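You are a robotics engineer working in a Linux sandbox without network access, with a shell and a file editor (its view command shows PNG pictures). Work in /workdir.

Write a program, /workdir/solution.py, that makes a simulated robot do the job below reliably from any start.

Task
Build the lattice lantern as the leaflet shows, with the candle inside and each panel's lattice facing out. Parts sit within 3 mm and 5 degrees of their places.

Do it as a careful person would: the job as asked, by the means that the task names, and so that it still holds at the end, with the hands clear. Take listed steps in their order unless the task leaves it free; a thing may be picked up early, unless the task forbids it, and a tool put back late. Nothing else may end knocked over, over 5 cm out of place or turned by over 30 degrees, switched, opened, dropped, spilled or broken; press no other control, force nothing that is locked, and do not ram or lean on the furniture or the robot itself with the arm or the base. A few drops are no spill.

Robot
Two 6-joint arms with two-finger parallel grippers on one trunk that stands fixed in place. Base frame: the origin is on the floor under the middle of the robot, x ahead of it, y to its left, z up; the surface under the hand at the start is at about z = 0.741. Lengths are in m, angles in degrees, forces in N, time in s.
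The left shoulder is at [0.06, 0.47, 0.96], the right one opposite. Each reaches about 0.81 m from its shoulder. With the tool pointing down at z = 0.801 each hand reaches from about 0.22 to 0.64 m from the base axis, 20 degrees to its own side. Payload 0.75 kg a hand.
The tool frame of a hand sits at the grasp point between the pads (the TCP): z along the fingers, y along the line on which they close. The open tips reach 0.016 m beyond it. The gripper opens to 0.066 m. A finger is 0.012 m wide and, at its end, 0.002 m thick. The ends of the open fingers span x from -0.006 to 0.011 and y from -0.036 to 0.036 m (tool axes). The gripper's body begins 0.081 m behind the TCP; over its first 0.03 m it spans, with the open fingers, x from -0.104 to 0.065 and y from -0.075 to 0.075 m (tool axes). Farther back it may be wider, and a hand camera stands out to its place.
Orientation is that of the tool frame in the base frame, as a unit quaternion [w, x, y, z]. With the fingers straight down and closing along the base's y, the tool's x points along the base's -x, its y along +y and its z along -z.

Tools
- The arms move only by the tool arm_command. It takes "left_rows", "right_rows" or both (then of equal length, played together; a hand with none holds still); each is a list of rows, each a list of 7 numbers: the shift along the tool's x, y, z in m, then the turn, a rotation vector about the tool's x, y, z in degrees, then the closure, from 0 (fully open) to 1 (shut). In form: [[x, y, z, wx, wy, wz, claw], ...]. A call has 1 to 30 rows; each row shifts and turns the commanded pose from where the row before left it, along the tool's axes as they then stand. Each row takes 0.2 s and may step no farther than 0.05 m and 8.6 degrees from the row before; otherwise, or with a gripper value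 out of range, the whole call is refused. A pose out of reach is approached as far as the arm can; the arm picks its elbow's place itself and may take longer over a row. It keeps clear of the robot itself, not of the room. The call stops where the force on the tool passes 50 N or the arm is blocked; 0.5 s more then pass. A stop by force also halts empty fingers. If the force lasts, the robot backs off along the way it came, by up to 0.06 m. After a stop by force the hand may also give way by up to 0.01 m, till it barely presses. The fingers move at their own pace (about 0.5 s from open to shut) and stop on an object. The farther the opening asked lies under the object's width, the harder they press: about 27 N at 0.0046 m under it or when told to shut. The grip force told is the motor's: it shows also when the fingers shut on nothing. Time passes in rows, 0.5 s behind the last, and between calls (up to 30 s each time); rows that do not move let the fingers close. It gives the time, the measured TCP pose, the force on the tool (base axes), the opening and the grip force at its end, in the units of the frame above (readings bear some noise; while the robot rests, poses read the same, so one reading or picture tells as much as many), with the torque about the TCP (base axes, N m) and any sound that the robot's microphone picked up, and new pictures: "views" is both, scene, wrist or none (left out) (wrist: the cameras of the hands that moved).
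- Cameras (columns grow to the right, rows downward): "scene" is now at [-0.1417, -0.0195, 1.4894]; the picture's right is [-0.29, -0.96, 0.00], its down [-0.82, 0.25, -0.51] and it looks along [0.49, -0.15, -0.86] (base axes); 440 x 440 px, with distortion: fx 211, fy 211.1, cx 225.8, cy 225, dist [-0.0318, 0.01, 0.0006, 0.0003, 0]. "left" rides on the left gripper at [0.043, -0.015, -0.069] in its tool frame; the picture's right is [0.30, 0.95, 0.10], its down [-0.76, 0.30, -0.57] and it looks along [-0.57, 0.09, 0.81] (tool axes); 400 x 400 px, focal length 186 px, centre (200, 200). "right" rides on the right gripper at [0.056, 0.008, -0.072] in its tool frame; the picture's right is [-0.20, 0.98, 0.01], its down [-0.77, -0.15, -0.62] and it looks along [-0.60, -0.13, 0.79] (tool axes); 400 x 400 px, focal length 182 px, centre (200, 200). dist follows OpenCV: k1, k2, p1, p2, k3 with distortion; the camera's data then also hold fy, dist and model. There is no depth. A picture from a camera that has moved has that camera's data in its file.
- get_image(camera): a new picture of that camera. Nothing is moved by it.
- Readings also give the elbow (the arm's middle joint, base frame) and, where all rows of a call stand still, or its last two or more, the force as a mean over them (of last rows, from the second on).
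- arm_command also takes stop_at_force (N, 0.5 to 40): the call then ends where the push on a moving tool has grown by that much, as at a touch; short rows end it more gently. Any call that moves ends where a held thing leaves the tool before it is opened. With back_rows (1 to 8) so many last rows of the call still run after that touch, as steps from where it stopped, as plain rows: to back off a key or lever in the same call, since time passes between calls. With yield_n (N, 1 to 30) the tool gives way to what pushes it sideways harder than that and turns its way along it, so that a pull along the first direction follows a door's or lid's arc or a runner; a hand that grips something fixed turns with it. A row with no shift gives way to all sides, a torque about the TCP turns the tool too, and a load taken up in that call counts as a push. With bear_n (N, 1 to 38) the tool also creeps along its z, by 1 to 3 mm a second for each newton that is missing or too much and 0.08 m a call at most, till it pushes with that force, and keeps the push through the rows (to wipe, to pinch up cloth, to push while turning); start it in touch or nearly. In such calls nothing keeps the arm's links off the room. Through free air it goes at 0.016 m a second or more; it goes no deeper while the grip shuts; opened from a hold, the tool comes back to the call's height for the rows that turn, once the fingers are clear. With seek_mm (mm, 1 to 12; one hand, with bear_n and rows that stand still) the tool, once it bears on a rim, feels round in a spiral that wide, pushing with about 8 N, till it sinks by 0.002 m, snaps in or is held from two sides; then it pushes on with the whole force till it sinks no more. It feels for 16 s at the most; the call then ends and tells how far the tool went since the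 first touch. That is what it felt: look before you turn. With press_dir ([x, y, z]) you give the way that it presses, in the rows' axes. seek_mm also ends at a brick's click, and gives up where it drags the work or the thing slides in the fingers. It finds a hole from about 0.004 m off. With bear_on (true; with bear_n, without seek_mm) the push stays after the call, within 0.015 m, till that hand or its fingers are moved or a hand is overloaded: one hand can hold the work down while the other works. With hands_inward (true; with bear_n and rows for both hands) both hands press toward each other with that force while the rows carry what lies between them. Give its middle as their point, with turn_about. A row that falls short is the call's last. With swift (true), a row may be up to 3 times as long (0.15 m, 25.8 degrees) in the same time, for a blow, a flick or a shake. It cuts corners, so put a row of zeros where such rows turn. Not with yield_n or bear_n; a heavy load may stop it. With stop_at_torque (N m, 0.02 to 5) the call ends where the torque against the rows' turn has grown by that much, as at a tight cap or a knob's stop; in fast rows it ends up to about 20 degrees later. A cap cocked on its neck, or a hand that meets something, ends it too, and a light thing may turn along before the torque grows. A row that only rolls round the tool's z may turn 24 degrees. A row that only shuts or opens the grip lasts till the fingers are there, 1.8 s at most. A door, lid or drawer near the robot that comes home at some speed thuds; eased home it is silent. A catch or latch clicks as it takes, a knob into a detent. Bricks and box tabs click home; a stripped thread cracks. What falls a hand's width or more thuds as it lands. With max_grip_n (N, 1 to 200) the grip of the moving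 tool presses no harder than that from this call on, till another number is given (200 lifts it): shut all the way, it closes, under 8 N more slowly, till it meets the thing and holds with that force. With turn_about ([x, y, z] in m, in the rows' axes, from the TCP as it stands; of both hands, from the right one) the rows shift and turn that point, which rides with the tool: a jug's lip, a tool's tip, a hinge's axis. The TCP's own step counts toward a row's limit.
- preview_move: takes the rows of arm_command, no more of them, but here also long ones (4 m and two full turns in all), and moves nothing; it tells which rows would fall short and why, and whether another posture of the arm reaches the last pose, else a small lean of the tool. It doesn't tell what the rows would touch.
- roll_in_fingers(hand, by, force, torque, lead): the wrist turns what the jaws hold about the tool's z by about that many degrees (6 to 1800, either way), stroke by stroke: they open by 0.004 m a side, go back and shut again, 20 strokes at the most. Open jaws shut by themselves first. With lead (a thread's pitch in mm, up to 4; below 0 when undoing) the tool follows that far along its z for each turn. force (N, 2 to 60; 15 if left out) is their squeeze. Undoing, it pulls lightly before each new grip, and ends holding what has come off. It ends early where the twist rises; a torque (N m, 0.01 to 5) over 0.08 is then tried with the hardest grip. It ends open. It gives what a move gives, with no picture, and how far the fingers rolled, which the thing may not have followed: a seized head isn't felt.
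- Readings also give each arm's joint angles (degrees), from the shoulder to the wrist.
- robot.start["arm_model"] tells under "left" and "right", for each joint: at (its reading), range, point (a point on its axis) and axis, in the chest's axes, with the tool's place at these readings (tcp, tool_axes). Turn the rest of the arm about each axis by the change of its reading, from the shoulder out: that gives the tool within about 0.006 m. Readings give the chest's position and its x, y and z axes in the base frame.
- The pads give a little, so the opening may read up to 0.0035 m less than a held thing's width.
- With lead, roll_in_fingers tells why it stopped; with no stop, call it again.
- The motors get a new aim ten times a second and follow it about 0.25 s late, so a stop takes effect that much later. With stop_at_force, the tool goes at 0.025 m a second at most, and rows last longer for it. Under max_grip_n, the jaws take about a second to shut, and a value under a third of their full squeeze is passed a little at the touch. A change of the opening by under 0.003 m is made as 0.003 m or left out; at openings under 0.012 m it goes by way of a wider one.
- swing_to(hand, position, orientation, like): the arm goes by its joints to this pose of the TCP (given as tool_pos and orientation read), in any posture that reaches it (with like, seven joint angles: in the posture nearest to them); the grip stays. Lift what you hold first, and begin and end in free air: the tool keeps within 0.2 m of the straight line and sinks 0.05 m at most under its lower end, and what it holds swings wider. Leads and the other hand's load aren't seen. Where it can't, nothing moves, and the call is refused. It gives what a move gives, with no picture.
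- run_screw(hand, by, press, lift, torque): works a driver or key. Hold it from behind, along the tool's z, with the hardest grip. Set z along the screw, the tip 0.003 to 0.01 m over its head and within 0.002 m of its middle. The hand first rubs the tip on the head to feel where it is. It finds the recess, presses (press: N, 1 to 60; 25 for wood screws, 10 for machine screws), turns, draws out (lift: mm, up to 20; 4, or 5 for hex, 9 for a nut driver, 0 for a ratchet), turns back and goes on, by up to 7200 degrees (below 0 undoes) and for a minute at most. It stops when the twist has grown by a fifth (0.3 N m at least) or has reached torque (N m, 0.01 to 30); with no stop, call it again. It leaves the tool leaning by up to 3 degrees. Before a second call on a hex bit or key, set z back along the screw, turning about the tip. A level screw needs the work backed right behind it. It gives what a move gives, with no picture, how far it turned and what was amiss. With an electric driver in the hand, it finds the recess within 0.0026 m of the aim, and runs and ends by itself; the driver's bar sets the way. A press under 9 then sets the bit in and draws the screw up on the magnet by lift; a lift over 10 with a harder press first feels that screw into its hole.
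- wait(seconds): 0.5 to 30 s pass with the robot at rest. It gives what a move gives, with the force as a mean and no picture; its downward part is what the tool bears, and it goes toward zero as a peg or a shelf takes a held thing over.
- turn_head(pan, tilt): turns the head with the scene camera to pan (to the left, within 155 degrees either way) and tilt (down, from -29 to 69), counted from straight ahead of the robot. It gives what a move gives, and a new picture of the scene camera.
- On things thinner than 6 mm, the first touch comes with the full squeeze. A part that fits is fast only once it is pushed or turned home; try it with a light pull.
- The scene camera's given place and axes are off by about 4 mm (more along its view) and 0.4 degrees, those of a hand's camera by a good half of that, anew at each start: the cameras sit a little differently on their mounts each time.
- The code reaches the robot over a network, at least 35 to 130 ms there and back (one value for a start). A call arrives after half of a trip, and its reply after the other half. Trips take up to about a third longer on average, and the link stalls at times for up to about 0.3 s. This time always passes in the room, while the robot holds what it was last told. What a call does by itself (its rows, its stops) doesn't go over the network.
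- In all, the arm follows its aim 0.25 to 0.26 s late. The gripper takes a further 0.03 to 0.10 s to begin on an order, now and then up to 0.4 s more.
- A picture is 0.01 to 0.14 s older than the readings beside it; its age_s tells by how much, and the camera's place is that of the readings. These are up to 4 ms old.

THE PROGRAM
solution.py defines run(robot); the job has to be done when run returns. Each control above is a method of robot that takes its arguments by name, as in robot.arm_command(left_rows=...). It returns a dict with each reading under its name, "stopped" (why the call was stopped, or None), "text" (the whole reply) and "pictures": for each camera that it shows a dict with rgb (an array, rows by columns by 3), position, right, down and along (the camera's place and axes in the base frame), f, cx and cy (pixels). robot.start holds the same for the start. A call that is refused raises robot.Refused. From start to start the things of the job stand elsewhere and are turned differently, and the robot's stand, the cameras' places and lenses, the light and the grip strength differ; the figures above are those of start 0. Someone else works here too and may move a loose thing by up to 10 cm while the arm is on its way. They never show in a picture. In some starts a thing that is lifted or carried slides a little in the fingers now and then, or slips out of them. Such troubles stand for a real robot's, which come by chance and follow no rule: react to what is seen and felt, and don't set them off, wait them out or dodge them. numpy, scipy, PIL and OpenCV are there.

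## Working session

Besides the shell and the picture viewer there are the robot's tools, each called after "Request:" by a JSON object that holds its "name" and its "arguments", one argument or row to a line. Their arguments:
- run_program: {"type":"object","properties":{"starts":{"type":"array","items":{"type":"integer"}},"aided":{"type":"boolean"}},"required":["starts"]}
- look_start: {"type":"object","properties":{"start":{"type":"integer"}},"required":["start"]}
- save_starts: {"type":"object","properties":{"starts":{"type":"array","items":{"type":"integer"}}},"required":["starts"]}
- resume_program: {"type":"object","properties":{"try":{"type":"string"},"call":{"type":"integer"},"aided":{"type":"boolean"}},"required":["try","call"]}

Start 0 reads:
clock: 0.0
left_tool_pos: [0.3431, 0.0893, 1.0369]
left_orientation: [-0.004, 0.0, 1.0, 0.006]
left_force: [-0.1, 0.1, -0.4]
left_wrist_torque: [0.03, 0.01, -0.01]
left_width: 0.0659
left_grasp_force: 0.0
left_joint angles: [53.4, 24.5, 0.0, 60.1, 0.0, 96.2, 53.3]
left_elbow: [0.166, 0.327, 1.2079]
right_tool_pos: [0.3985, -0.2853, 0.9865]
right_orientation: [-0.005, -0.001, 1.0, -0.004]
right_force: [-0.3, 0.1, -0.2]
right_wrist_torque: [-0.02, -0.04, 0.0]
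right_width: 0.0659
right_grasp_force: 0.0
right_joint angles: [28.7, 6.9, 0.0, 95.4, -0.1, 78.5, 28.6]
right_elbow: [0.1441, -0.4241, 1.251]
chest position: [-0.0, -0.0003, 0.9599]
chest axes: [[1.0, 0.0, 0.0], [0.0, 1.0, 0.0], [0.0, 0.0, 1.0]]
head pan, tilt: [-16.6, 59.2]
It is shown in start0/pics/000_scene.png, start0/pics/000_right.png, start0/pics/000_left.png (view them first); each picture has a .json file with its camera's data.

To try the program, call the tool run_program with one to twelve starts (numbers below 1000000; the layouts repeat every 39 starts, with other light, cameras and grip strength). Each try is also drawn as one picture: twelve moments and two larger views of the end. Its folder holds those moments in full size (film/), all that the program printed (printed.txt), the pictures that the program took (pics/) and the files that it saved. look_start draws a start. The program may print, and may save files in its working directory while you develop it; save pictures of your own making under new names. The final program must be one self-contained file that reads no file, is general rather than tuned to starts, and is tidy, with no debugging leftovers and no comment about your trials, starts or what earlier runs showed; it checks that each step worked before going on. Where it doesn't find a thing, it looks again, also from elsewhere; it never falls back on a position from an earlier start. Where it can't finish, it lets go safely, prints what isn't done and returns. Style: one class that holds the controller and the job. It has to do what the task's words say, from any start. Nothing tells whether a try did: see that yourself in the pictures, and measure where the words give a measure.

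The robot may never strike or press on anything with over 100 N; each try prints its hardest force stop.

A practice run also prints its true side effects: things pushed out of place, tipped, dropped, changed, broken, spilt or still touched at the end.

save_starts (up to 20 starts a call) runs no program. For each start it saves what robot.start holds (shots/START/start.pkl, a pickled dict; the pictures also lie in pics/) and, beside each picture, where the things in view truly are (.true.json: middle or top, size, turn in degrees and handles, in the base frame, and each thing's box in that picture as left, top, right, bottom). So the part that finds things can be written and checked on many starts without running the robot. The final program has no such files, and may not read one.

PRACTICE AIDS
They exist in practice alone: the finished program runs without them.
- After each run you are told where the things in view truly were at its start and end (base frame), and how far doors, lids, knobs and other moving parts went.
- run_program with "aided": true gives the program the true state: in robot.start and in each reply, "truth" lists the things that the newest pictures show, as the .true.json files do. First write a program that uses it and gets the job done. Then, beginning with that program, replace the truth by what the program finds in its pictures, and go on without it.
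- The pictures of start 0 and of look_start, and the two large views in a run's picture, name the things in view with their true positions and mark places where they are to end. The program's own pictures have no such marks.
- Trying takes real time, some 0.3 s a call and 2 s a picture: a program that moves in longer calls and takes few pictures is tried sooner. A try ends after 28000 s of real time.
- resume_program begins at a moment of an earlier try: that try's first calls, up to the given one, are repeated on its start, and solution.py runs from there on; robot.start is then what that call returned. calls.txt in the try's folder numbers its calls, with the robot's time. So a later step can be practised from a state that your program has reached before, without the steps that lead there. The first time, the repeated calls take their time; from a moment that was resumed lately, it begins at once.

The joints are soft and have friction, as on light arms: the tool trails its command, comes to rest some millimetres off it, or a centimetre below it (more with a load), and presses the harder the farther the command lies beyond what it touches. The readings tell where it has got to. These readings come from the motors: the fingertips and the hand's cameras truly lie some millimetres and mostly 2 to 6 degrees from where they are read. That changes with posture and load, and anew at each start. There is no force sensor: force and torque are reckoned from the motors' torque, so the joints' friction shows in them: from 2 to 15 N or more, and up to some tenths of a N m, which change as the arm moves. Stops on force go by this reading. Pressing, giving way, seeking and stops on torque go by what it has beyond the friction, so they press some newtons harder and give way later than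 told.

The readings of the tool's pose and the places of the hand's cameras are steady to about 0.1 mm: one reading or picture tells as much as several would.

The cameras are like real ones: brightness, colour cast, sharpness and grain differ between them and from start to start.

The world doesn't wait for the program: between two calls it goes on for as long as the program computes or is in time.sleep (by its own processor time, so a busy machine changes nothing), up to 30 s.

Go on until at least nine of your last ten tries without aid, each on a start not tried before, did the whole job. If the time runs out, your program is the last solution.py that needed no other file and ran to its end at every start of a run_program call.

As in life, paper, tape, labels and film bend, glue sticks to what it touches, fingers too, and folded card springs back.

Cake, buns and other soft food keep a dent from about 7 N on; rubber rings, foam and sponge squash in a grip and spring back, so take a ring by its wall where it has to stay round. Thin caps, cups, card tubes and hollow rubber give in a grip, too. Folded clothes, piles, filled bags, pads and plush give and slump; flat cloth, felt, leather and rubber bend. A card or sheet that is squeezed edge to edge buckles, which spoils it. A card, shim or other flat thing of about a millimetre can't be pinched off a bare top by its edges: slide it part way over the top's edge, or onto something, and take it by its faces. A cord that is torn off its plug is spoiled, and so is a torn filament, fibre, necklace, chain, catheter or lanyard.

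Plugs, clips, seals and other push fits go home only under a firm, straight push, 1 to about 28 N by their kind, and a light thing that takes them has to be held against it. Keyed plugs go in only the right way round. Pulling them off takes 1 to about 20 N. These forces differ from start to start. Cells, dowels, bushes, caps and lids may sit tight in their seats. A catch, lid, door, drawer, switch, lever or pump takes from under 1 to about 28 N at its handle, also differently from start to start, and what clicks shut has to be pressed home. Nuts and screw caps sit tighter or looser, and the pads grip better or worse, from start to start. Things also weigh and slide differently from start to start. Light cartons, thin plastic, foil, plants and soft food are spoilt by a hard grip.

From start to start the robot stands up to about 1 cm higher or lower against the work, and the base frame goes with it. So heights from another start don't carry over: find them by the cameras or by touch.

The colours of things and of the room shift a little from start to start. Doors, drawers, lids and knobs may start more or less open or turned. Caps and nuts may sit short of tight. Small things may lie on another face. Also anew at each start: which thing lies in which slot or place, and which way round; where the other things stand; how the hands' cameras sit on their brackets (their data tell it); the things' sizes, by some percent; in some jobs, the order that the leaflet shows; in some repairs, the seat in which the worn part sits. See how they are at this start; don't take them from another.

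```bash
cd /workdir; ls -laR . | head -50; cat start0/pics/*.json; nproc; free -g; python3 -V
```

```text
.:
total 16
drwxr-xr-x  4 agent agent 4096 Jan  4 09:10 .
drwxr-xr-x 22 root  root  4096 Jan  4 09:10 ..
drwxr-xr-x  2 agent agent 4096 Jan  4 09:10 pics
drwxr-xr-x  3 agent agent 4096 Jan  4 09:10 start0

./pics:
total 8
drwxr-xr-x 2 agent agent 4096 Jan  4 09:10 .
drwxr-xr-x 4 agent agent 4096 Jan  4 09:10 ..

./start0:
total 12
drwxr-xr-x 3 agent agent 4096 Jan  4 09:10 .
drwxr-xr-x 4 agent agent 4096 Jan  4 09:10 ..
drwxr-xr-x 2 agent agent 4096 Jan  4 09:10 pics

./start0/pics:
total 776
drwxr-xr-x 2 agent agent   4096 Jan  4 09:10 .
drwxr-xr-x 3 agent agent   4096 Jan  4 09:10 ..
-rw-r--r-- 1 agent agent    198 Jan  1  1970 000_left.json
-rw-r--r-- 1 agent agent 248890 Jan  1  1970 000_left.png
-rw-r--r-- 1 agent agent    198 Jan  1  1970 000_right.json
-rw-r--r-- 1 agent agent 259684 Jan  1  1970 000_right.png
-rw-r--r-- 1 agent agent    277 Jan  1  1970 000_scene.json
-rw-r--r-- 1 agent agent 258966 Jan  1  1970 000_scene.png
{"position": [0.3009, 0.0744, 1.1064], "right": [-0.3004, 0.9494, -0.0916], "down": [0.7652, 0.2973, 0.571], "along": [0.5694, 0.1014, -0.8158], "f": 186.4, "cx": 200.0, "cy": 200.0, "age_s": 0.045}{"position": [0.3451, -0.2765, 1.059], "right": [0.1982, 0.9799, -0.025], "down": [0.7774, -0.1416, 0.6129], "along": [0.597, -0.1409, -0.7898], "f": 181.8, "cx": 200.0, "cy": 200.0, "age_s": 0.043}{"position": [-0.1417, -0.0195, 1.4894], "right": [-0.2862, -0.9582, 0.0], "down": [-0.8233, 0.2459, -0.5116], "along": [0.4902, -0.1464, -0.8592], "f": 211.0, "cx": 225.8, "cy": 225.0, "fy": 211.1, "dist": [-0.0318, 0.01, 0.0006, 0.0003, 0], "model": "radial", "age_s": 0.039}2
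               total        used        free      shared  buff/cache   available
Mem:               3           0           3           0           0           3
Swap:              0           0           0
Python 3.13.15
```

View /workdir/start0/pics/000_scene.png

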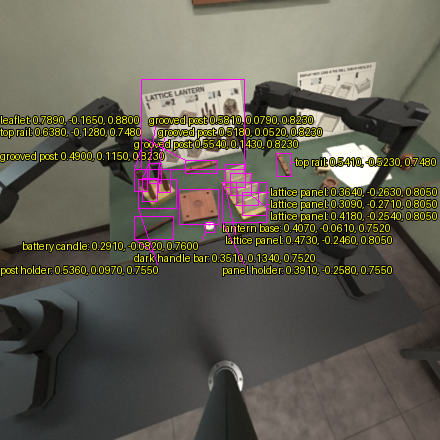

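View /workdir/start0/pics/000_right.png

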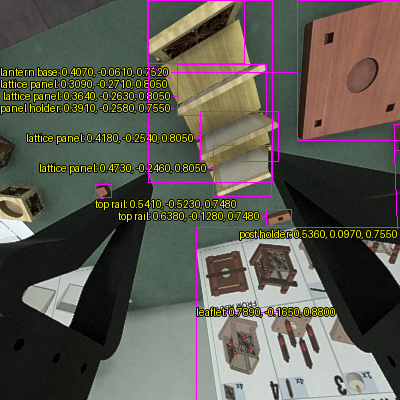

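View /workdir/start0/pics/000_left.png

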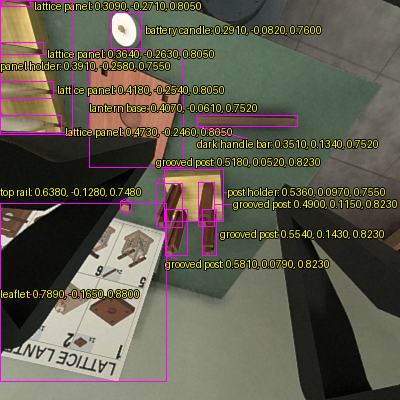

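Request:
{"name": "save_starts", "arguments": {
  "starts": [0,1,2,3,4,5,6,7,8,9,10,11,12,13,14,15,16,17,18,19]
}}

```text
shots/0: start.pkl, pics/000_scene.true.json, pics/000_right.true.json, pics/000_left.true.json
shots/1: start.pkl, pics/000_scene.true.json, pics/000_right.true.json, pics/000_left.true.json
shots/2: start.pkl, pics/000_scene.true.json, pics/000_right.true.json, pics/000_left.true.json
shots/3: start.pkl, pics/000_scene.true.json, pics/000_right.true.json, pics/000_left.true.json
shots/4: start.pkl, pics/000_scene.true.json, pics/000_right.true.json, pics/000_left.true.json
shots/5: start.pkl, pics/000_scene.true.json, pics/000_right.true.json, pics/000_left.true.json
shots/6: start.pkl, pics/000_scene.true.json, pics/000_right.true.json, pics/000_left.true.json
shots/7: start.pkl, pics/000_scene.true.json, pics/000_right.true.json, pics/000_left.true.json
shots/8: start.pkl, pics/000_scene.true.json, pics/000_right.true.json, pics/000_left.true.json
shots/9: start.pkl, pics/000_scene.true.json, pics/000_right.true.json, pics/000_left.true.json
shots/10: start.pkl, pics/000_scene.true.json, pics/000_right.true.json, pics/000_left.true.json
shots/11: start.pkl, pics/000_scene.true.json, pics/000_right.true.json, pics/000_left.true.json
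shots/12: start.pkl, pics/000_scene.true.json, pics/000_right.true.json, pics/000_left.true.json
shots/13: start.pkl, pics/000_scene.true.json, pics/000_right.true.json, pics/000_left.true.json
shots/14: start.pkl, pics/000_scene.true.json, pics/000_right.true.json, pics/000_left.true.json
shots/15: start.pkl, pics/000_scene.true.json, pics/000_right.true.json, pics/000_left.true.json
shots/16: start.pkl, pics/000_scene.true.json, pics/000_right.true.json, pics/000_left.true.json
shots/17: start.pkl, pics/000_scene.true.json, pics/000_right.true.json, pics/000_left.true.json
shots/18: start.pkl, pics/000_scene.true.json, pics/000_right.true.json, pics/000_left.true.json
shots/19: start.pkl, pics/000_scene.true.json, pics/000_right.true.json, pics/000_left.true.json
```

Request:
{"name": "look_start", "arguments": {
  "start": 1
}}

```text
clock: 0.0
left_tool_pos: [0.3349, 0.2513, 1.0665]
left_orientation: [-0.004, 0.0, 1.0, 0.004]
left_force: [-0.5, -0.7, -0.1]
left_wrist_torque: [-0.01, -0.02, 0.0]
left_width: 0.0659
left_grasp_force: 0.1
left_joint angles: [38.5, -1.1, 0.0, 90.2, 0.0, 91.6, 38.5]
left_elbow: [0.102, 0.437, 1.261]
right_tool_pos: [0.2822, -0.0686, 1.057]
right_orientation: [-0.003, -0.001, 1.0, -0.006]
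right_force: [-0.1, -0.9, -1.0]
right_wrist_torque: [-0.04, -0.01, 0.0]
right_width: 0.0659
right_grasp_force: 0.0
right_joint angles: [61.0, 21.2, 0.0, 61.4, 0.0, 98.2, 60.9]
right_elbow: [0.139, -0.3269, 1.218]
chest position: [-0.0, 0.0001, 0.9601]
chest axes: [[1.0, 0.0, 0.0], [0.0, 1.0, 0.0], [0.0, 0.0, 1.0]]
head pan, tilt: [-4.6, 43.8]
pictures: runs/002_start1/pics/000_scene.png, runs/002_start1/pics/000_right.png, runs/002_start1/pics/000_left.png
```

```bash
cd /workdir; ls shots/0/pics; cat shots/0/pics/000_scene.true.json; python3 -c "
import pickle
d=pickle.load(open('shots/0/start.pkl','rb'))
for k,v in d.items():
    if k!='pictures': print(k,repr(v))
for k,v in d['pictures'].items(): print(k,{a:(b if a!='rgb' else b.shape) for a,b in v.items()})
"; pip list 2>/dev/null
```

```text
000_left.json
000_left.png
000_left.true.json
000_right.json
000_right.png
000_right.true.json
000_scene.json
000_scene.png
000_scene.true.json
{"time_s": 0.0, "things": [{"name": "lantern base", "centre": [0.407, -0.061, 0.752], "size": [0.146, 0.146, 0.022], "yaw": -4.0, "tilt": 0, "foot_top_z": [0.741, 0.763], "box": [179, 189, 218, 224]}, {"name": "grooved post", "centre": [0.49, 0.115, 0.823], "size": [0.02, 0.02, 0.133], "yaw": -67.0, "tilt": 0, "foot_top_z": [0.757, 0.889], "box": [142, 178, 157, 201]}, {"name": "grooved post", "centre": [0.554, 0.143, 0.823], "size": [0.02, 0.02, 0.133], "yaw": 24.0, "tilt": 0, "foot_top_z": [0.757, 0.889], "box": [134, 169, 147, 191]}, {"name": "grooved post", "centre": [0.518, 0.052, 0.823], "size": [0.02, 0.02, 0.133], "yaw": -157.0, "tilt": 0, "foot_top_z": [0.757, 0.889], "box": [158, 169, 170, 192]}, {"name": "grooved post", "centre": [0.581, 0.079, 0.823], "size": [0.02, 0.02, 0.133], "yaw": -144.0, "tilt": 0, "foot_top_z": [0.757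, 0.889], "box": [149, 163, 161, 183]}, {"name": "lattice panel", "centre": [0.309, -0.271, 0.805], "size": [0.092, 0.006, 0.108], "yaw": 99.0, "tilt": 0, "foot_top_z": [0.751, 0.859], "box": [242, 192, 266, 215]}, {"name": "lattice panel", "centre": [0.364, -0.263, 0.805], "size": [0.092, 0.006, 0.108], "yaw": 99.0, "tilt": 0, "foot_top_z": [0.751, 0.859], "box": [236, 182, 258, 205]}, {"name": "lattice panel", "centre": [0.418, -0.254, 0.805], "size": [0.092, 0.006, 0.108], "yaw": 99.0, "tilt": 0, "foot_top_z": [0.751, 0.859], "box": [230, 173, 251, 195]}, {"name": "lattice panel", "centre": [0.473, -0.246, 0.805], "size": [0.092, 0.006, 0.108], "yaw": 99.0, "tilt": 0, "foot_top_z": [0.751, 0.859], "box": [225, 164, 245, 187]}, {"name": "battery candle", "centre": [0.291, -0.082, 0.76], "size": [0.038, 0.038, 0.038], "yaw": 70.0, "tilt": 0, "foot_top_z": [0.741, 0.778], "box": [205, 222, 214, 232]}, {"name": "top rail", "centre": [0.541, -0.523, 0.748], "size": [0.154, 0.02, 0.014], "yaw": -4.0, "tilt": 0, "foot_top_z": [0.741, 0.755], "box": [276, 153, 291, 176]}, {"name": "top rail", "centre": [0.638, -0.128, 0.748], "size": [0.154, 0.02, 0.014], "yaw": -85.0, "tilt": 0, "foot_top_z": [0.741, 0.755], "box": [185, 160, 217, 173]}, {"name": "dark handle bar", "centre": [0.351, 0.134, 0.752], "size": [0.166, 0.012, 0.022], "yaw": 107.0, "tilt": 0, "foot_top_z": [0.741, 0.763], "box": [134, 216, 173, 239]}, {"name": "panel holder", "centre": [0.391, -0.258, 0.755], "size": [0.109, 0.218, 0.028], "yaw": -81.0, "tilt": 0, "foot_top_z": [0.741, 0.768], "box": [222, 182, 266, 222]}, {"name": "post holder", "centre": [0.536, 0.097, 0.755], "size": [0.119, 0.119, 0.028], "yaw": -67.0, "tilt": 0, "foot_top_z": [0.741, 0.768], "box": [138, 179, 176, 208]}, {"name": "leaflet", "centre":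 [0.789, -0.165, 0.88], "size": [0.441, 0.202, 0.279], "yaw": -89.0, "tilt": 0, "foot_top_z": [0.741, 1.02], "box": [141, 79, 244, 169]}]}stopped None
text 'clock: 0.0\nleft_tool_pos: [0.3431, 0.0893, 1.0369]\nleft_orientation: [-0.004, 0.0, 1.0, 0.006]\nleft_force: [-0.1, 0.1, -0.4]\nleft_wrist_torque: [0.03, 0.01, -0.01]\nleft_width: 0.0659\nleft_grasp_force: 0.0\nleft_joint angles: [53.4, 24.5, 0.0, 60.1, 0.0, 96.2, 53.3]\nleft_elbow: [0.166, 0.327, 1.2079]\nright_tool_pos: [0.3985, -0.2853, 0.9865]\nright_orientation: [-0.005, -0.001, 1.0, -0.004]\nright_force: [-0.3, 0.1, -0.2]\nright_wrist_torque: [-0.02, -0.04, 0.0]\nright_width: 0.0659\nright_grasp_force: 0.0\nright_joint angles: [28.7, 6.9, 0.0, 95.4, -0.1, 78.5, 28.6]\nright_elbow: [0.1441, -0.4241, 1.251]\nchest position: [-0.0, -0.0003, 0.9599]\nchest axes: [[1.0, 0.0, 0.0], [0.0, 1.0, 0.0], [0.0, 0.0, 1.0]]\nhead pan, tilt: [-16.6, 59.2]'
clock 0.0
left_tool_pos [0.3431, 0.0893, 1.0369]
left_orientation [-0.004, 0.0, 1.0, 0.006]
left_force [-0.1, 0.1, -0.4]
left_wrist_torque [0.03, 0.01, -0.01]
left_width 0.0659
left_grasp_force 0.0
left_joint angles [53.4, 24.5, 0.0, 60.1, 0.0, 96.2, 53.3]
left_elbow [0.166, 0.327, 1.2079]
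right_tool_pos [0.3985, -0.2853, 0.9865]
right_orientation [-0.005, -0.001, 1.0, -0.004]
right_force [-0.3, 0.1, -0.2]
right_wrist_torque [-0.02, -0.04, 0.0]
right_width 0.0659
right_grasp_force 0.0
right_joint angles [28.7, 6.9, 0.0, 95.4, -0.1, 78.5, 28.6]
right_elbow [0.1441, -0.4241, 1.251]
chest position [-0.0, -0.0003, 0.9599]
chest axes [[1.0, 0.0, 0.0], [0.0, 1.0, 0.0], [0.0, 0.0, 1.0]]
head pan, tilt [-16.6, 59.2]
arm_model {'left': {'at': [53.39, 24.47, 0.0, 60.14, -0.03, 96.21, 53.32], 'range': [[-175.0, 175.0], [-104.0, 70.0], [0.0, 0.0], [2.0, 178.0], [-175.0, 175.0], [-105.0, 126.0], [-175.0, 175.0]], 'point': [[0.06, 0.47, -0.0481], [0.06, 0.47, 0.0], [0.06, 0.47, 0.0], [0.1664, 0.3268, 0.2484], [0.2852, 0.1669, 0.2672], [0.3445, 0.087, 0.2766], [0.3437, 0.0882, 0.1719]], 'axis': [[0.0, 0.0, -1.0], [0.8027, 0.5963, 0.0], [0.0, 0.0, 0.0], [0.8027, 0.5963, 0.0], [-0.5937, 0.7992, -0.094], [0.8027, 0.5964, 0.0006], [0.008, -0.0117, 0.9999]], 'slides': [False, False, False, False, False, False, False], 'tcp': [0.343, 0.0893, 0.0769], 'tool_axes': [[-1.0, 0.0004, 0.0072], [0.0005, 0.9999, 0.0117], [-0.0072, 0.0117, -0.9999]]}, 'right': {'at': [28.71, 6.94, 0.0, 95.41, -0.13, 78.5, 28.62], 'range': [[-175.0, 175.0], [-104.0, 70.0], [0.0, 0.0], [2.0, 178.0], [-175.0, 175.0], [-105.0, 126.0], [-175.0, 175.0]], 'point': [[0.06, -0.47, -0.048], [0.06, -0.47, 0.0], [0.06, -0.47, 0.0], [0.1436, -0.4242, 0.2906], [0.315, -0.3303, 0.2478], [0.4007, -0.2834, 0.2265], [0.3994, -0.2844, 0.1217]], 'axis': [[0.0, 0.0, 1.0], [-0.4804, 0.8771, 0.0], [0.0, 0.0, 0.0], [-0.4804, 0.8771, 0.0], [0.8568, 0.4693, -0.2138], [-0.4808, 0.8768, -0.0022], [-0.0118, -0.009, -0.9999]], 'slides': [False, False, False, False, False, False, False], 'tcp': [0.3984, -0.2852, 0.0267], 'tool_axes':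 [[-0.9999, -0.0012, 0.0111], [-0.0013, 1.0, -0.009], [-0.011, -0.009, -0.9999]]}}
scene {'position': array([-0.1417, -0.0195,  1.4894]), 'right': array([-0.2862, -0.9582,  0.    ]), 'down': array([-0.8233,  0.2459, -0.5116]), 'along': array([ 0.4902, -0.1464, -0.8592]), 'f': 211.0, 'cx': 225.8, 'cy': 225.0, 'fy': 211.1, 'dist': array([-0.0318,  0.01  ,  0.0006,  0.0003,  0.    ]), 'model': 'radial', 'age_s': 0.039, 'rgb': (440, 440, 3)}
right {'position': array([ 0.3451, -0.2765,  1.059 ]), 'right': array([ 0.1982,  0.9799, -0.025 ]), 'down': array([ 0.7774, -0.1416,  0.6129]), 'along': array([ 0.597 , -0.1409, -0.7898]), 'f': 181.8, 'cx': 200.0, 'cy': 200.0, 'age_s': 0.043, 'rgb': (400, 400, 3)}
left {'position': array([0.3009, 0.0744, 1.1064]), 'right': array([-0.3004,  0.9494, -0.0916]), 'down': array([0.7652, 0.2973, 0.571 ]), 'along': array([ 0.5694,  0.1014, -0.8158]), 'f': 186.4, 'cx': 200.0, 'cy': 200.0, 'age_s': 0.045, 'rgb': (400, 400, 3)}
```

Request:
{"name": "save_starts", "arguments": {
  "starts": [20,21,22,23,24,25,26,27,28,29,30,31,32,33,34,35,36,37,38]
}}

```text
shots/20: start.pkl, pics/000_scene.true.json, pics/000_right.true.json, pics/000_left.true.json
shots/21: start.pkl, pics/000_scene.true.json, pics/000_right.true.json, pics/000_left.true.json
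shots/22: start.pkl, pics/000_scene.true.json, pics/000_right.true.json, pics/000_left.true.json
shots/23: start.pkl, pics/000_scene.true.json, pics/000_right.true.json, pics/000_left.true.json
shots/24: start.pkl, pics/000_scene.true.json, pics/000_right.true.json, pics/000_left.true.json
shots/25: start.pkl, pics/000_scene.true.json, pics/000_right.true.json, pics/000_left.true.json
shots/26: start.pkl, pics/000_scene.true.json, pics/000_right.true.json, pics/000_left.true.json
shots/27: start.pkl, pics/000_scene.true.json, pics/000_right.true.json, pics/000_left.true.json
shots/28: start.pkl, pics/000_scene.true.json, pics/000_right.true.json, pics/000_left.true.json
shots/29: start.pkl, pics/000_scene.true.json, pics/000_right.true.json, pics/000_left.true.json
shots/30: start.pkl, pics/000_scene.true.json, pics/000_right.true.json, pics/000_left.true.json
shots/31: start.pkl, pics/000_scene.true.json, pics/000_right.true.json, pics/000_left.true.json
shots/32: start.pkl, pics/000_scene.true.json, pics/000_right.true.json, pics/000_left.true.json
shots/33: start.pkl, pics/000_scene.true.json, pics/000_right.true.json, pics/000_left.true.json
shots/34: start.pkl, pics/000_scene.true.json, pics/000_right.true.json, pics/000_left.true.json
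shots/35: start.pkl, pics/000_scene.true.json, pics/000_right.true.json, pics/000_left.true.json
shots/36: start.pkl, pics/000_scene.true.json, pics/000_right.true.json, pics/000_left.true.json
shots/37: start.pkl, pics/000_scene.true.json, pics/000_right.true.json, pics/000_left.true.json
shots/38: start.pkl, pics/000_scene.true.json, pics/000_right.true.json, pics/000_left.true.json
```

```bash
cd /workdir; mkdir -p dev v; cat > dev/util.py <<'E'
import numpy as np, cv2, json, pickle, glob
from PIL import Image
def load(s): return pickle.load(open(f'/workdir/shots/{s}/start.pkl','rb'))
def truth(s,c='scene'): return json.load(open(f'/workdir/shots/{s}/pics/000_{c}.true.json'))['things']
def up(a,k): return cv2.resize(a,None,fx=k,fy=k,interpolation=cv2.INTER_CUBIC)
def save(n,a): Image.fromarray(a).save(f'/workdir/v/{n}.png')
def grid(ims,n):
    ims=list(ims)
    while len(ims)%n: ims.append(np.zeros_like(ims[0]))
    return np.vstack([np.hstack(ims[i:i+n]) for i in range(0,len(ims),n)])
E
cd dev; python3 -c "
from util import *
d=load(0)
save('a',np.hstack([up(d['pictures']['right']['rgb'][::-1,::-1],2.3),up(d['pictures']['left']['rgb'][::-1,::-1],2.3)]))
save('b',grid([load(s)['pictures']['scene']['rgb'] for s in range(12)],4))
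for s in range(39):
    t=truth(s); d=load(s)
    print(s,d['head pan, tilt'],d['pictures']['scene']['position'],len(t))
    for n in ['lantern base','post holder','panel holder','battery candle','top rail','dark handle bar','leaflet']:
        print('    ',n,[(x['centre'],x['size'],x['yaw'],x['tilt']) for x in t if x['name']==n])
" | head -170
```

```text
0 [-16.6, 59.2] [-0.1417 -0.0195  1.4894] 16
     lantern base [([0.407, -0.061, 0.752], [0.146, 0.146, 0.022], -4.0, 0)]
     post holder [([0.536, 0.097, 0.755], [0.119, 0.119, 0.028], -67.0, 0)]
     panel holder [([0.391, -0.258, 0.755], [0.109, 0.218, 0.028], -81.0, 0)]
     battery candle [([0.291, -0.082, 0.76], [0.038, 0.038, 0.038], 70.0, 0)]
     top rail [([0.541, -0.523, 0.748], [0.154, 0.02, 0.014], -4.0, 0), ([0.638, -0.128, 0.748], [0.154, 0.02, 0.014], -85.0, 0)]
     dark handle bar [([0.351, 0.134, 0.752], [0.166, 0.012, 0.022], 107.0, 0)]
     leaflet [([0.789, -0.165, 0.88], [0.441, 0.202, 0.279], -89.0, 0)]
1 [-4.6, 43.8] [-0.124  -0.0066  1.5099] 15
     lantern base [([0.49, 0.023, 0.745], [0.145, 0.145, 0.021], 81.0, 0)]
     post holder [([0.525, 0.235, 0.748], [0.117, 0.117, 0.027], -94.0, 0)]
     panel holder [([0.413, -0.253, 0.748], [0.107, 0.215, 0.027], -99.0, 0)]
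     battery candle [([0.298, 0.223, 0.753], [0.037, 0.037, 0.037], 114.0, 0)]
     top rail [([0.516, -0.141, 0.741], [0.152, 0.02, 0.014], -179.0, 0), ([0.365, 0.298, 0.741], [0.152, 0.02, 0.014], -37.0, 0)]
     dark handle bar [([0.368, 0.136, 0.745], [0.164, 0.012, 0.021], 96.0, 0)]
     leaflet []
2 [-2.3, 42.8] [-0.1231 -0.0034  1.5114] 15
     lantern base [([0.439, 0.037, 0.755], [0.158, 0.158, 0.024], 111.0, 0)]
     post holder [([0.578, 0.225, 0.758], [0.128, 0.128, 0.03], -78.0, 0)]
     panel holder [([0.468, -0.179, 0.758], [0.118, 0.235, 0.03], -89.0, 0)]
     battery candle [([0.297, -0.172, 0.763], [0.041, 0.041, 0.041], -155.0, 0)]
     top rail [([0.524, -0.308, 0.75], [0.167, 0.021, 0.015], 14.0, 0), ([0.452, 0.292, 0.75], [0.167, 0.021, 0.015], 54.0, 0)]
     dark handle bar [([0.34, 0.335, 0.755], [0.18, 0.013, 0.024], -105.0, 0)]
     leaflet []
3 [-2.2, 61.7] [-0.1417 -0.0025  1.4866] 16
     lantern base [([0.438, -0.021, 0.756], [0.148, 0.148, 0.022], 116.0, 0)]
     post holder [([0.455, 0.259, 0.759], [0.12, 0.12, 0.028], -94.0, 0)]
     panel holder [([0.443, -0.228, 0.759], [0.11, 0.22, 0.028], -77.0, 0)]
     battery candle [([0.488, 0.127, 0.764], [0.038, 0.038, 0.038], 10.0, 0)]
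     top rail [([0.322, 0.31, 0.752], [0.156, 0.02, 0.014], -144.0, 0), ([0.637, 0.298, 0.752], [0.156, 0.02, 0.014], -151.0, 0)]
     dark handle bar [([0.589, -0.267, 0.756], [0.168, 0.012, 0.022], -96.0, 0)]
     leaflet []
4 [0.9, 61.9] [-1.4200e-01  1.1000e-03  1.4862e+00] 16
     lantern base [([0.448, 0.095, 0.744], [0.143, 0.143, 0.021], -11.0, 0)]
     post holder [([0.379, 0.265, 0.747], [0.116, 0.116, 0.027], -108.0, 0)]
     panel holder [([0.419, -0.156, 0.747], [0.106, 0.212, 0.027], -85.0, 0)]
     battery candle [([0.277, -0.149, 0.752], [0.037, 0.037, 0.037], 75.0, 0)]
     top rail [([0.508, 0.347, 0.74], [0.15, 0.019, 0.013], 110.0, 0), ([0.388, -0.318, 0.74], [0.15, 0.019, 0.013], -157.0, 0)]
     dark handle bar [([0.248, 0.035, 0.744], [0.162, 0.012, 0.021], -88.0, 0)]
     leaflet [([0.71, 0.16, 0.858], [0.393, 0.18, 0.248], -98.0, 0)]
5 [3.6, 46.5] [-0.1263  0.0051  1.506 ] 15
     lantern base [([0.553, 0.119, 0.757], [0.149, 0.149, 0.022], 7.0, 0)]
     post holder [([0.448, 0.313, 0.76], [0.121, 0.121, 0.028], -121.0, 0)]
     panel holder [([0.566, -0.055, 0.76], [0.111, 0.221, 0.028], -83.0, 0)]
     battery candle [([0.409, 0.011, 0.765], [0.038, 0.038, 0.038], -5.0, 0)]
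     top rail [([0.591, 0.353, 0.753], [0.157, 0.02, 0.014], -77.0, 0), ([0.317, -0.206, 0.753], [0.157, 0.02, 0.014], 107.0, 0)]
     dark handle bar [([0.382, 0.087, 0.757], [0.169, 0.012, 0.022], -20.0, 0)]
     leaflet []
6 [9.3, 55.3] [-0.1354  0.0117  1.4943] 15
     lantern base [([0.458, 0.054, 0.758], [0.148, 0.148, 0.022], -73.0, 0)]
     post holder [([0.491, 0.266, 0.761], [0.12, 0.12, 0.028], -106.0, 0)]
     panel holder [([0.5, -0.162, 0.761], [0.11, 0.219, 0.028], -106.0, 0)]
     battery candle [([0.3, -0.039, 0.766], [0.038, 0.038, 0.038], 69.0, 0)]
     top rail [([0.469, -0.287, 0.754], [0.156, 0.02, 0.014], 8.0, 0), ([0.322, 0.308, 0.754], [0.156, 0.02, 0.014], -95.0, 0)]
     dark handle bar [([0.386, 0.279, 0.758], [0.167, 0.012, 0.022], -86.0, 0)]
     leaflet []
7 [6.3, 62.0] [-0.1424  0.0071  1.4862] 16
     lantern base [([0.398, 0.089, 0.743], [0.148, 0.148, 0.022], -160.0, 0)]
     post holder [([0.452, 0.285, 0.746], [0.12, 0.12, 0.028], -99.0, 0)]
     panel holder [([0.434, -0.132, 0.746], [0.11, 0.221, 0.028], -73.0, 0)]
     battery candle [([0.548, 0.075, 0.751], [0.038, 0.038, 0.038], 42.0, 0)]
     top rail [([0.308, 0.37, 0.739], [0.156, 0.02, 0.014], -94.0, 0), ([0.373, -0.345, 0.739], [0.156, 0.02, 0.014], 67.0, 0)]
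     dark handle bar [([0.421, 0.402, 0.743], [0.168, 0.012, 0.022], 179.0, 0)]
     leaflet [([0.716, 0.074, 0.87], [0.438, 0.201, 0.276], -86.0, 0)]
8 [4.4, 54.1] [-0.1335  0.0057  1.4957] 16
     lantern base [([0.451, 0.053, 0.748], [0.139, 0.139, 0.021], 143.0, 0)]
     post holder [([0.53, 0.204, 0.751], [0.113, 0.113, 0.026], -91.0, 0)]
     panel holder [([0.409, -0.118, 0.751], [0.103, 0.206, 0.026], -101.0, 0)]
     battery candle [([0.304, 0.091, 0.755], [0.036, 0.036, 0.036], -67.0, 0)]
     top rail [([0.46, -0.271, 0.744], [0.146, 0.019, 0.013], -5.0, 0), ([0.405, 0.375, 0.744], [0.146, 0.019, 0.013], 102.0, 0)]
     dark handle bar [([0.319, 0.297, 0.748], [0.158, 0.011, 0.021], 83.0, 0)]
     leaflet [([0.778, 0.151, 0.879], [0.448, 0.205, 0.283], -87.0, 0)]
9 [4.2, 50.1] [-0.1296  0.0058  1.5009] 16
     lantern base [([0.514, 0.143, 0.752], [0.147, 0.147, 0.022], -85.0, 0)]
     post holder [([0.525, 0.32, 0.755], [0.119, 0.119, 0.028], -86.0, 0)]
     panel holder [([0.487, -0.132, 0.755], [0.109, 0.218, 0.028], -84.0, 0)]
     battery candle [([0.346, 0.195, 0.76], [0.038, 0.038, 0.038], 162.0, 0)]
     top rail [([0.319, 0.311, 0.748], [0.155, 0.02, 0.014], -63.0, 0), ([0.345, 0.043, 0.748], [0.155, 0.02, 0.014], -116.0, 0)]
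     dark handle bar [([0.557, -0.031, 0.752], [0.166, 0.012, 0.022], -8.0, 0)]
     leaflet [([0.778, 0.189, 0.866], [0.395, 0.181, 0.249], -91.0, 0)]
10 [-8.1, 53.4] [-0.1332 -0.0105  1.4967] 15
     lantern base [([0.469, -0.063, 0.748], [0.14, 0.14, 0.021], 126.0, 0)]
     post holder [([0.491, 0.164, 0.751], [0.113, 0.113, 0.026], -93.0, 0)]
     panel holder [([0.422, -0.242, 0.751], [0.104, 0.208, 0.026], -78.0, 0)]
     battery candle [([0.319, -0.02, 0.755], [0.036, 0.036, 0.036], 129.0, 0)]
     top rail [([0.5, -0.375, 0.744], [0.147, 0.019, 0.013], -9.0, 0), ([0.335, 0.189, 0.744], [0.147, 0.019, 0.013], -96.0, 0)]
     dark handle bar [([0.283, 0.109, 0.748], [0.159, 0.011, 0.021], -74.0, 0)]
     leaflet []
11 [-11.8, 52.6] [-0.1333 -0.0154  1.4977] 15
     lantern base [([0.432, -0.124, 0.746], [0.139, 0.139, 0.021], 87.0, 0)]
     post holder []
     panel holder [([0.382, -0.306, 0.749], [0.103, 0.206, 0.026], -90.0, 0)]
     battery candle [([0.563, -0.058, 0.754], [0.036, 0.036, 0.036], -120.0, 0)]
     top rail [([0.325, 0.11, 0.743], [0.146, 0.019, 0.013], -165.0, 0), ([0.434, -0.478, 0.743], [0.146, 0.019, 0.013], 62.0, 0)]
     dark handle bar [([0.43, 0.283, 0.746], [0.158, 0.011, 0.021], -6.0, 0)]
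     leaflet []
12 [-2.6, 46.7] [-0.1263 -0.0037  1.5057] 15
     lantern base [([0.482, 0.046, 0.748], [0.154, 0.154, 0.023], 5.0, 0)]
     post holder [([0.48, 0.343, 0.751], [0.125, 0.125, 0.029], -76.0, 0)]
     panel holder [([0.435, -0.122, 0.751], [0.114, 0.229, 0.029], -82.0, 0)]
     battery candle [([0.404, 0.154, 0.756], [0.04, 0.04, 0.04], 167.0, 0)]
     top rail [([0.292, 0.091, 0.743], [0.162, 0.021, 0.015], 51.0, 0), ([0.307, 0.3, 0.743], [0.162, 0.021, 0.015], 142.0, 0)]
     dark handle bar [([0.356, -0.338, 0.748], [0.175, 0.012, 0.023], 65.0, 0)]
     leaflet []
13 [7.2, 41.9] [-0.123   0.0105  1.5127] 14
     lantern base [([0.505, 0.067, 0.752], [0.138, 0.138, 0.021], -125.0, 0)]
     post holder []
     panel holder [([0.422, -0.1, 0.755], [0.103, 0.205, 0.026], -96.0, 0)]
     battery candle [([0.368, 0.352, 0.759], [0.035, 0.035, 0.035], 70.0, 0)]
     top rail [([0.428, 0.322, 0.748], [0.145, 0.019, 0.013], -93.0, 0), ([0.491, 0.384, 0.748], [0.145, 0.019, 0.013], -85.0, 0)]
     dark handle bar [([0.528, -0.259, 0.752], [0.157, 0.011, 0.021], 108.0, 0)]
     leaflet []
14 [-9.4, 53.8] [-0.134  -0.0121  1.4961] 16
     lantern base [([0.528, 0.022, 0.745], [0.156, 0.156, 0.023], 162.0, 0)]
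     post holder []
     panel holder [([0.557, -0.19, 0.748], [0.116, 0.232, 0.03], -90.0, 0)]
     battery candle [([0.377, -0.128, 0.753], [0.04, 0.04, 0.04], -97.0, 0)]
     top rail [([0.344, 0.095, 0.741], [0.165, 0.021, 0.015], -85.0, 0), ([0.39, 0.256, 0.741], [0.165, 0.021, 0.015], -97.0, 0)]
     dark handle bar [([0.38, -0.352, 0.745], [0.177, 0.013, 0.023], 75.0, 0)]
     leaflet []
15 [5.0, 43.0] [-0.1236  0.0074  1.5112] 16
     lantern base [([0.519, 0.112, 0.755], [0.137, 0.137, 0.02], -9.0, 0)]
     post holder [([0.553, 0.317, 0.758], [0.111, 0.111, 0.026], -106.0, 0)]
     panel holder [([0.477, -0.072, 0.758], [0.102, 0.204, 0.026], -100.0, 0)]
     battery candle [([0.304, 0.104, 0.763], [0.035, 0.035, 0.035], -14.0, 0)]
     top rail [([0.503, 0.448, 0.751], [0.145, 0.019, 0.013], -168.0, 0), ([0.432, -0.224, 0.751], [0.145, 0.019, 0.013], -162.0, 0)]
     dark handle bar [([0.392, 0.337, 0.755], [0.156, 0.011, 0.02], -3.0, 0)]
     leaflet [([0.784, 0.198, 0.874], [0.408, 0.187, 0.258], -87.0, 0)]
16 [4.1, 47.3] [-0.127   0.0056  1.5049] 16
     lantern base [([0.494, -0.004, 0.756], [0.143, 0.143, 0.021], -2.0, 0)]
     post holder [([0.482, 0.338, 0.759], [0.116, 0.116, 0.027], -90.0, 0)]
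     panel holder [([0.446, -0.198, 0.759], [0.107, 0.213, 0.027], -87.0, 0)]
     battery candle [([0.376, -0.079, 0.764], [0.037, 0.037, 0.037], -148.0, 0)]
     top rail [([0.488, -0.343, 0.752], [0.151, 0.019, 0.014], 4.0, 0), ([0.385, 0.114, 0.752], [0.151, 0.019, 0.014], 1.0, 0)]
     dark handle bar [([0.37, 0.379, 0.756], [0.163, 0.012, 0.021], 101.0, 0)]
     leaflet [([0.728, 0.031, 0.875], [0.408, 0.187, 0.258], -106.0, 0)]
17 [17.0, 50.6] [-0.1332  0.0226  1.5003] 16
     lantern base [([0.458, 0.115, 0.753], [0.137, 0.137, 0.02], 75.0, 0)]
     post holder [([0.488, 0.342, 0.756], [0.111, 0.111, 0.026], -98.0, 0)]
     panel holder [([0.416, -0.065, 0.756], [0.102, 0.204, 0.026], -91.0, 0)]
     battery candle [([0.287, 0.112, 0.76], [0.035, 0.035, 0.035], 139.0, 0)]
     top rail [([0.31, 0.233, 0.749], [0.144, 0.019, 0.013], 67.0, 0), ([0.586, -0.059, 0.749], [0.144, 0.019, 0.013], -120.0, 0)]
     dark handle bar [([0.485, 0.45, 0.753], [0.155, 0.011, 0.02], 13.0, 0)]
     leaflet [([0.723, 0.251, 0.868], [0.397, 0.182, 0.251], -96.0, 0)]
18 [-2.7, 46.9] [-0.1265 -0.0037  1.5055] 16
     lantern base [([0.541, -0.042, 0.745], [0.148, 0.148, 0.022], -90.0, 0)]
     post holder [([0.383, 0.238, 0.748], [0.12, 0.12, 0.028], -66.0, 0)]
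     panel holder [([0.486, -0.264, 0.748], [0.11, 0.219, 0.028], -113.0, 0)]
     battery candle [([0.577, 0.17, 0.753], [0.038, 0.038, 0.038], -59.0, 0)]
     top rail [([0.27, -0.124, 0.741], [0.156, 0.02, 0.014], -88.0, 0), ([0.374, -0.012, 0.741], [0.156, 0.02, 0.014], -82.0, 0)]
     dark handle bar [([0.298, 0.109, 0.745], [0.168, 0.012, 0.022], -94.0, 0)]
     leaflet [([0.774, -0.007, 0.865], [0.414, 0.19, 0.261], -81.0, 0)]
19 [6.5, 62.3] [-0.1429  0.0073  1.4858] 15
     lantern base [([0.462, 0.141, 0.745], [0.145, 0.145, 0.022], -150.0, 0)]
     post holder [([0.446, 0.357, 0.748], [0.118, 0.118, 0.027], -111.0, 0)]
     panel holder [([0.421, -0.072, 0.748], [0.108, 0.216, 0.027], -75.0, 0)]
     battery candle [([0.331, 0.269, 0.753], [0.037, 0.037, 0.037], 59.0, 0)]
     top rail [([0.407, -0.238, 0.741], [0.153, 0.02, 0.014], -50.0, 0), ([0.274, 0.416, 0.741], [0.153, 0.02, 0.014], -12.0, 0)]
     dark handle bar [([0.276, 0.259, 0.745], [0.165, 0.012, 0.022], -67.0, 0)]
     leaflet []
20 [-9.5, 54.1] [-0.1343 -0.0122  1.4958] 16
     lantern base [([0.441, -0.045, 0.753], [0.152, 0.152, 0.023], 92.0, 0)]
     post holder [([0.47, 0.164, 0.756], [0.123, 0.123, 0.029], -110.0, 0)]
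     panel holder [([0.38, -0.221, 0.756], [0.113, 0.226, 0.029], -90.0, 0)]
     battery candle [([0.319, 0.097, 0.761], [0.039, 0.039, 0.039], -84.0, 0)]
     top rail [([0.241, -0.098, 0.749], [0.16, 0.021, 0.014], 70.0, 0), ([0.23, 0.201, 0.749], [0.16, 0.021, 0.014], -88.0, 0)]
     dark handle bar [([0.4, -0.432, 0.753], [0.172, 0.012, 0.023], -103.0, 0)]
     leaflet [([0.708, 0.0, 0.866], [0.394, 0.181, 0.249], -101.0, 0)]
21 [-6.4, 54.5] [-0.1341 -0.0082  1.4952] 16
     lantern base [([0.526, 0.004, 0.754], [0.138, 0.138, 0.02], 8.0, 0)]Exception ignored on flushing sys.stdout:
BrokenPipeError: [Errno 32] Broken pipe
```

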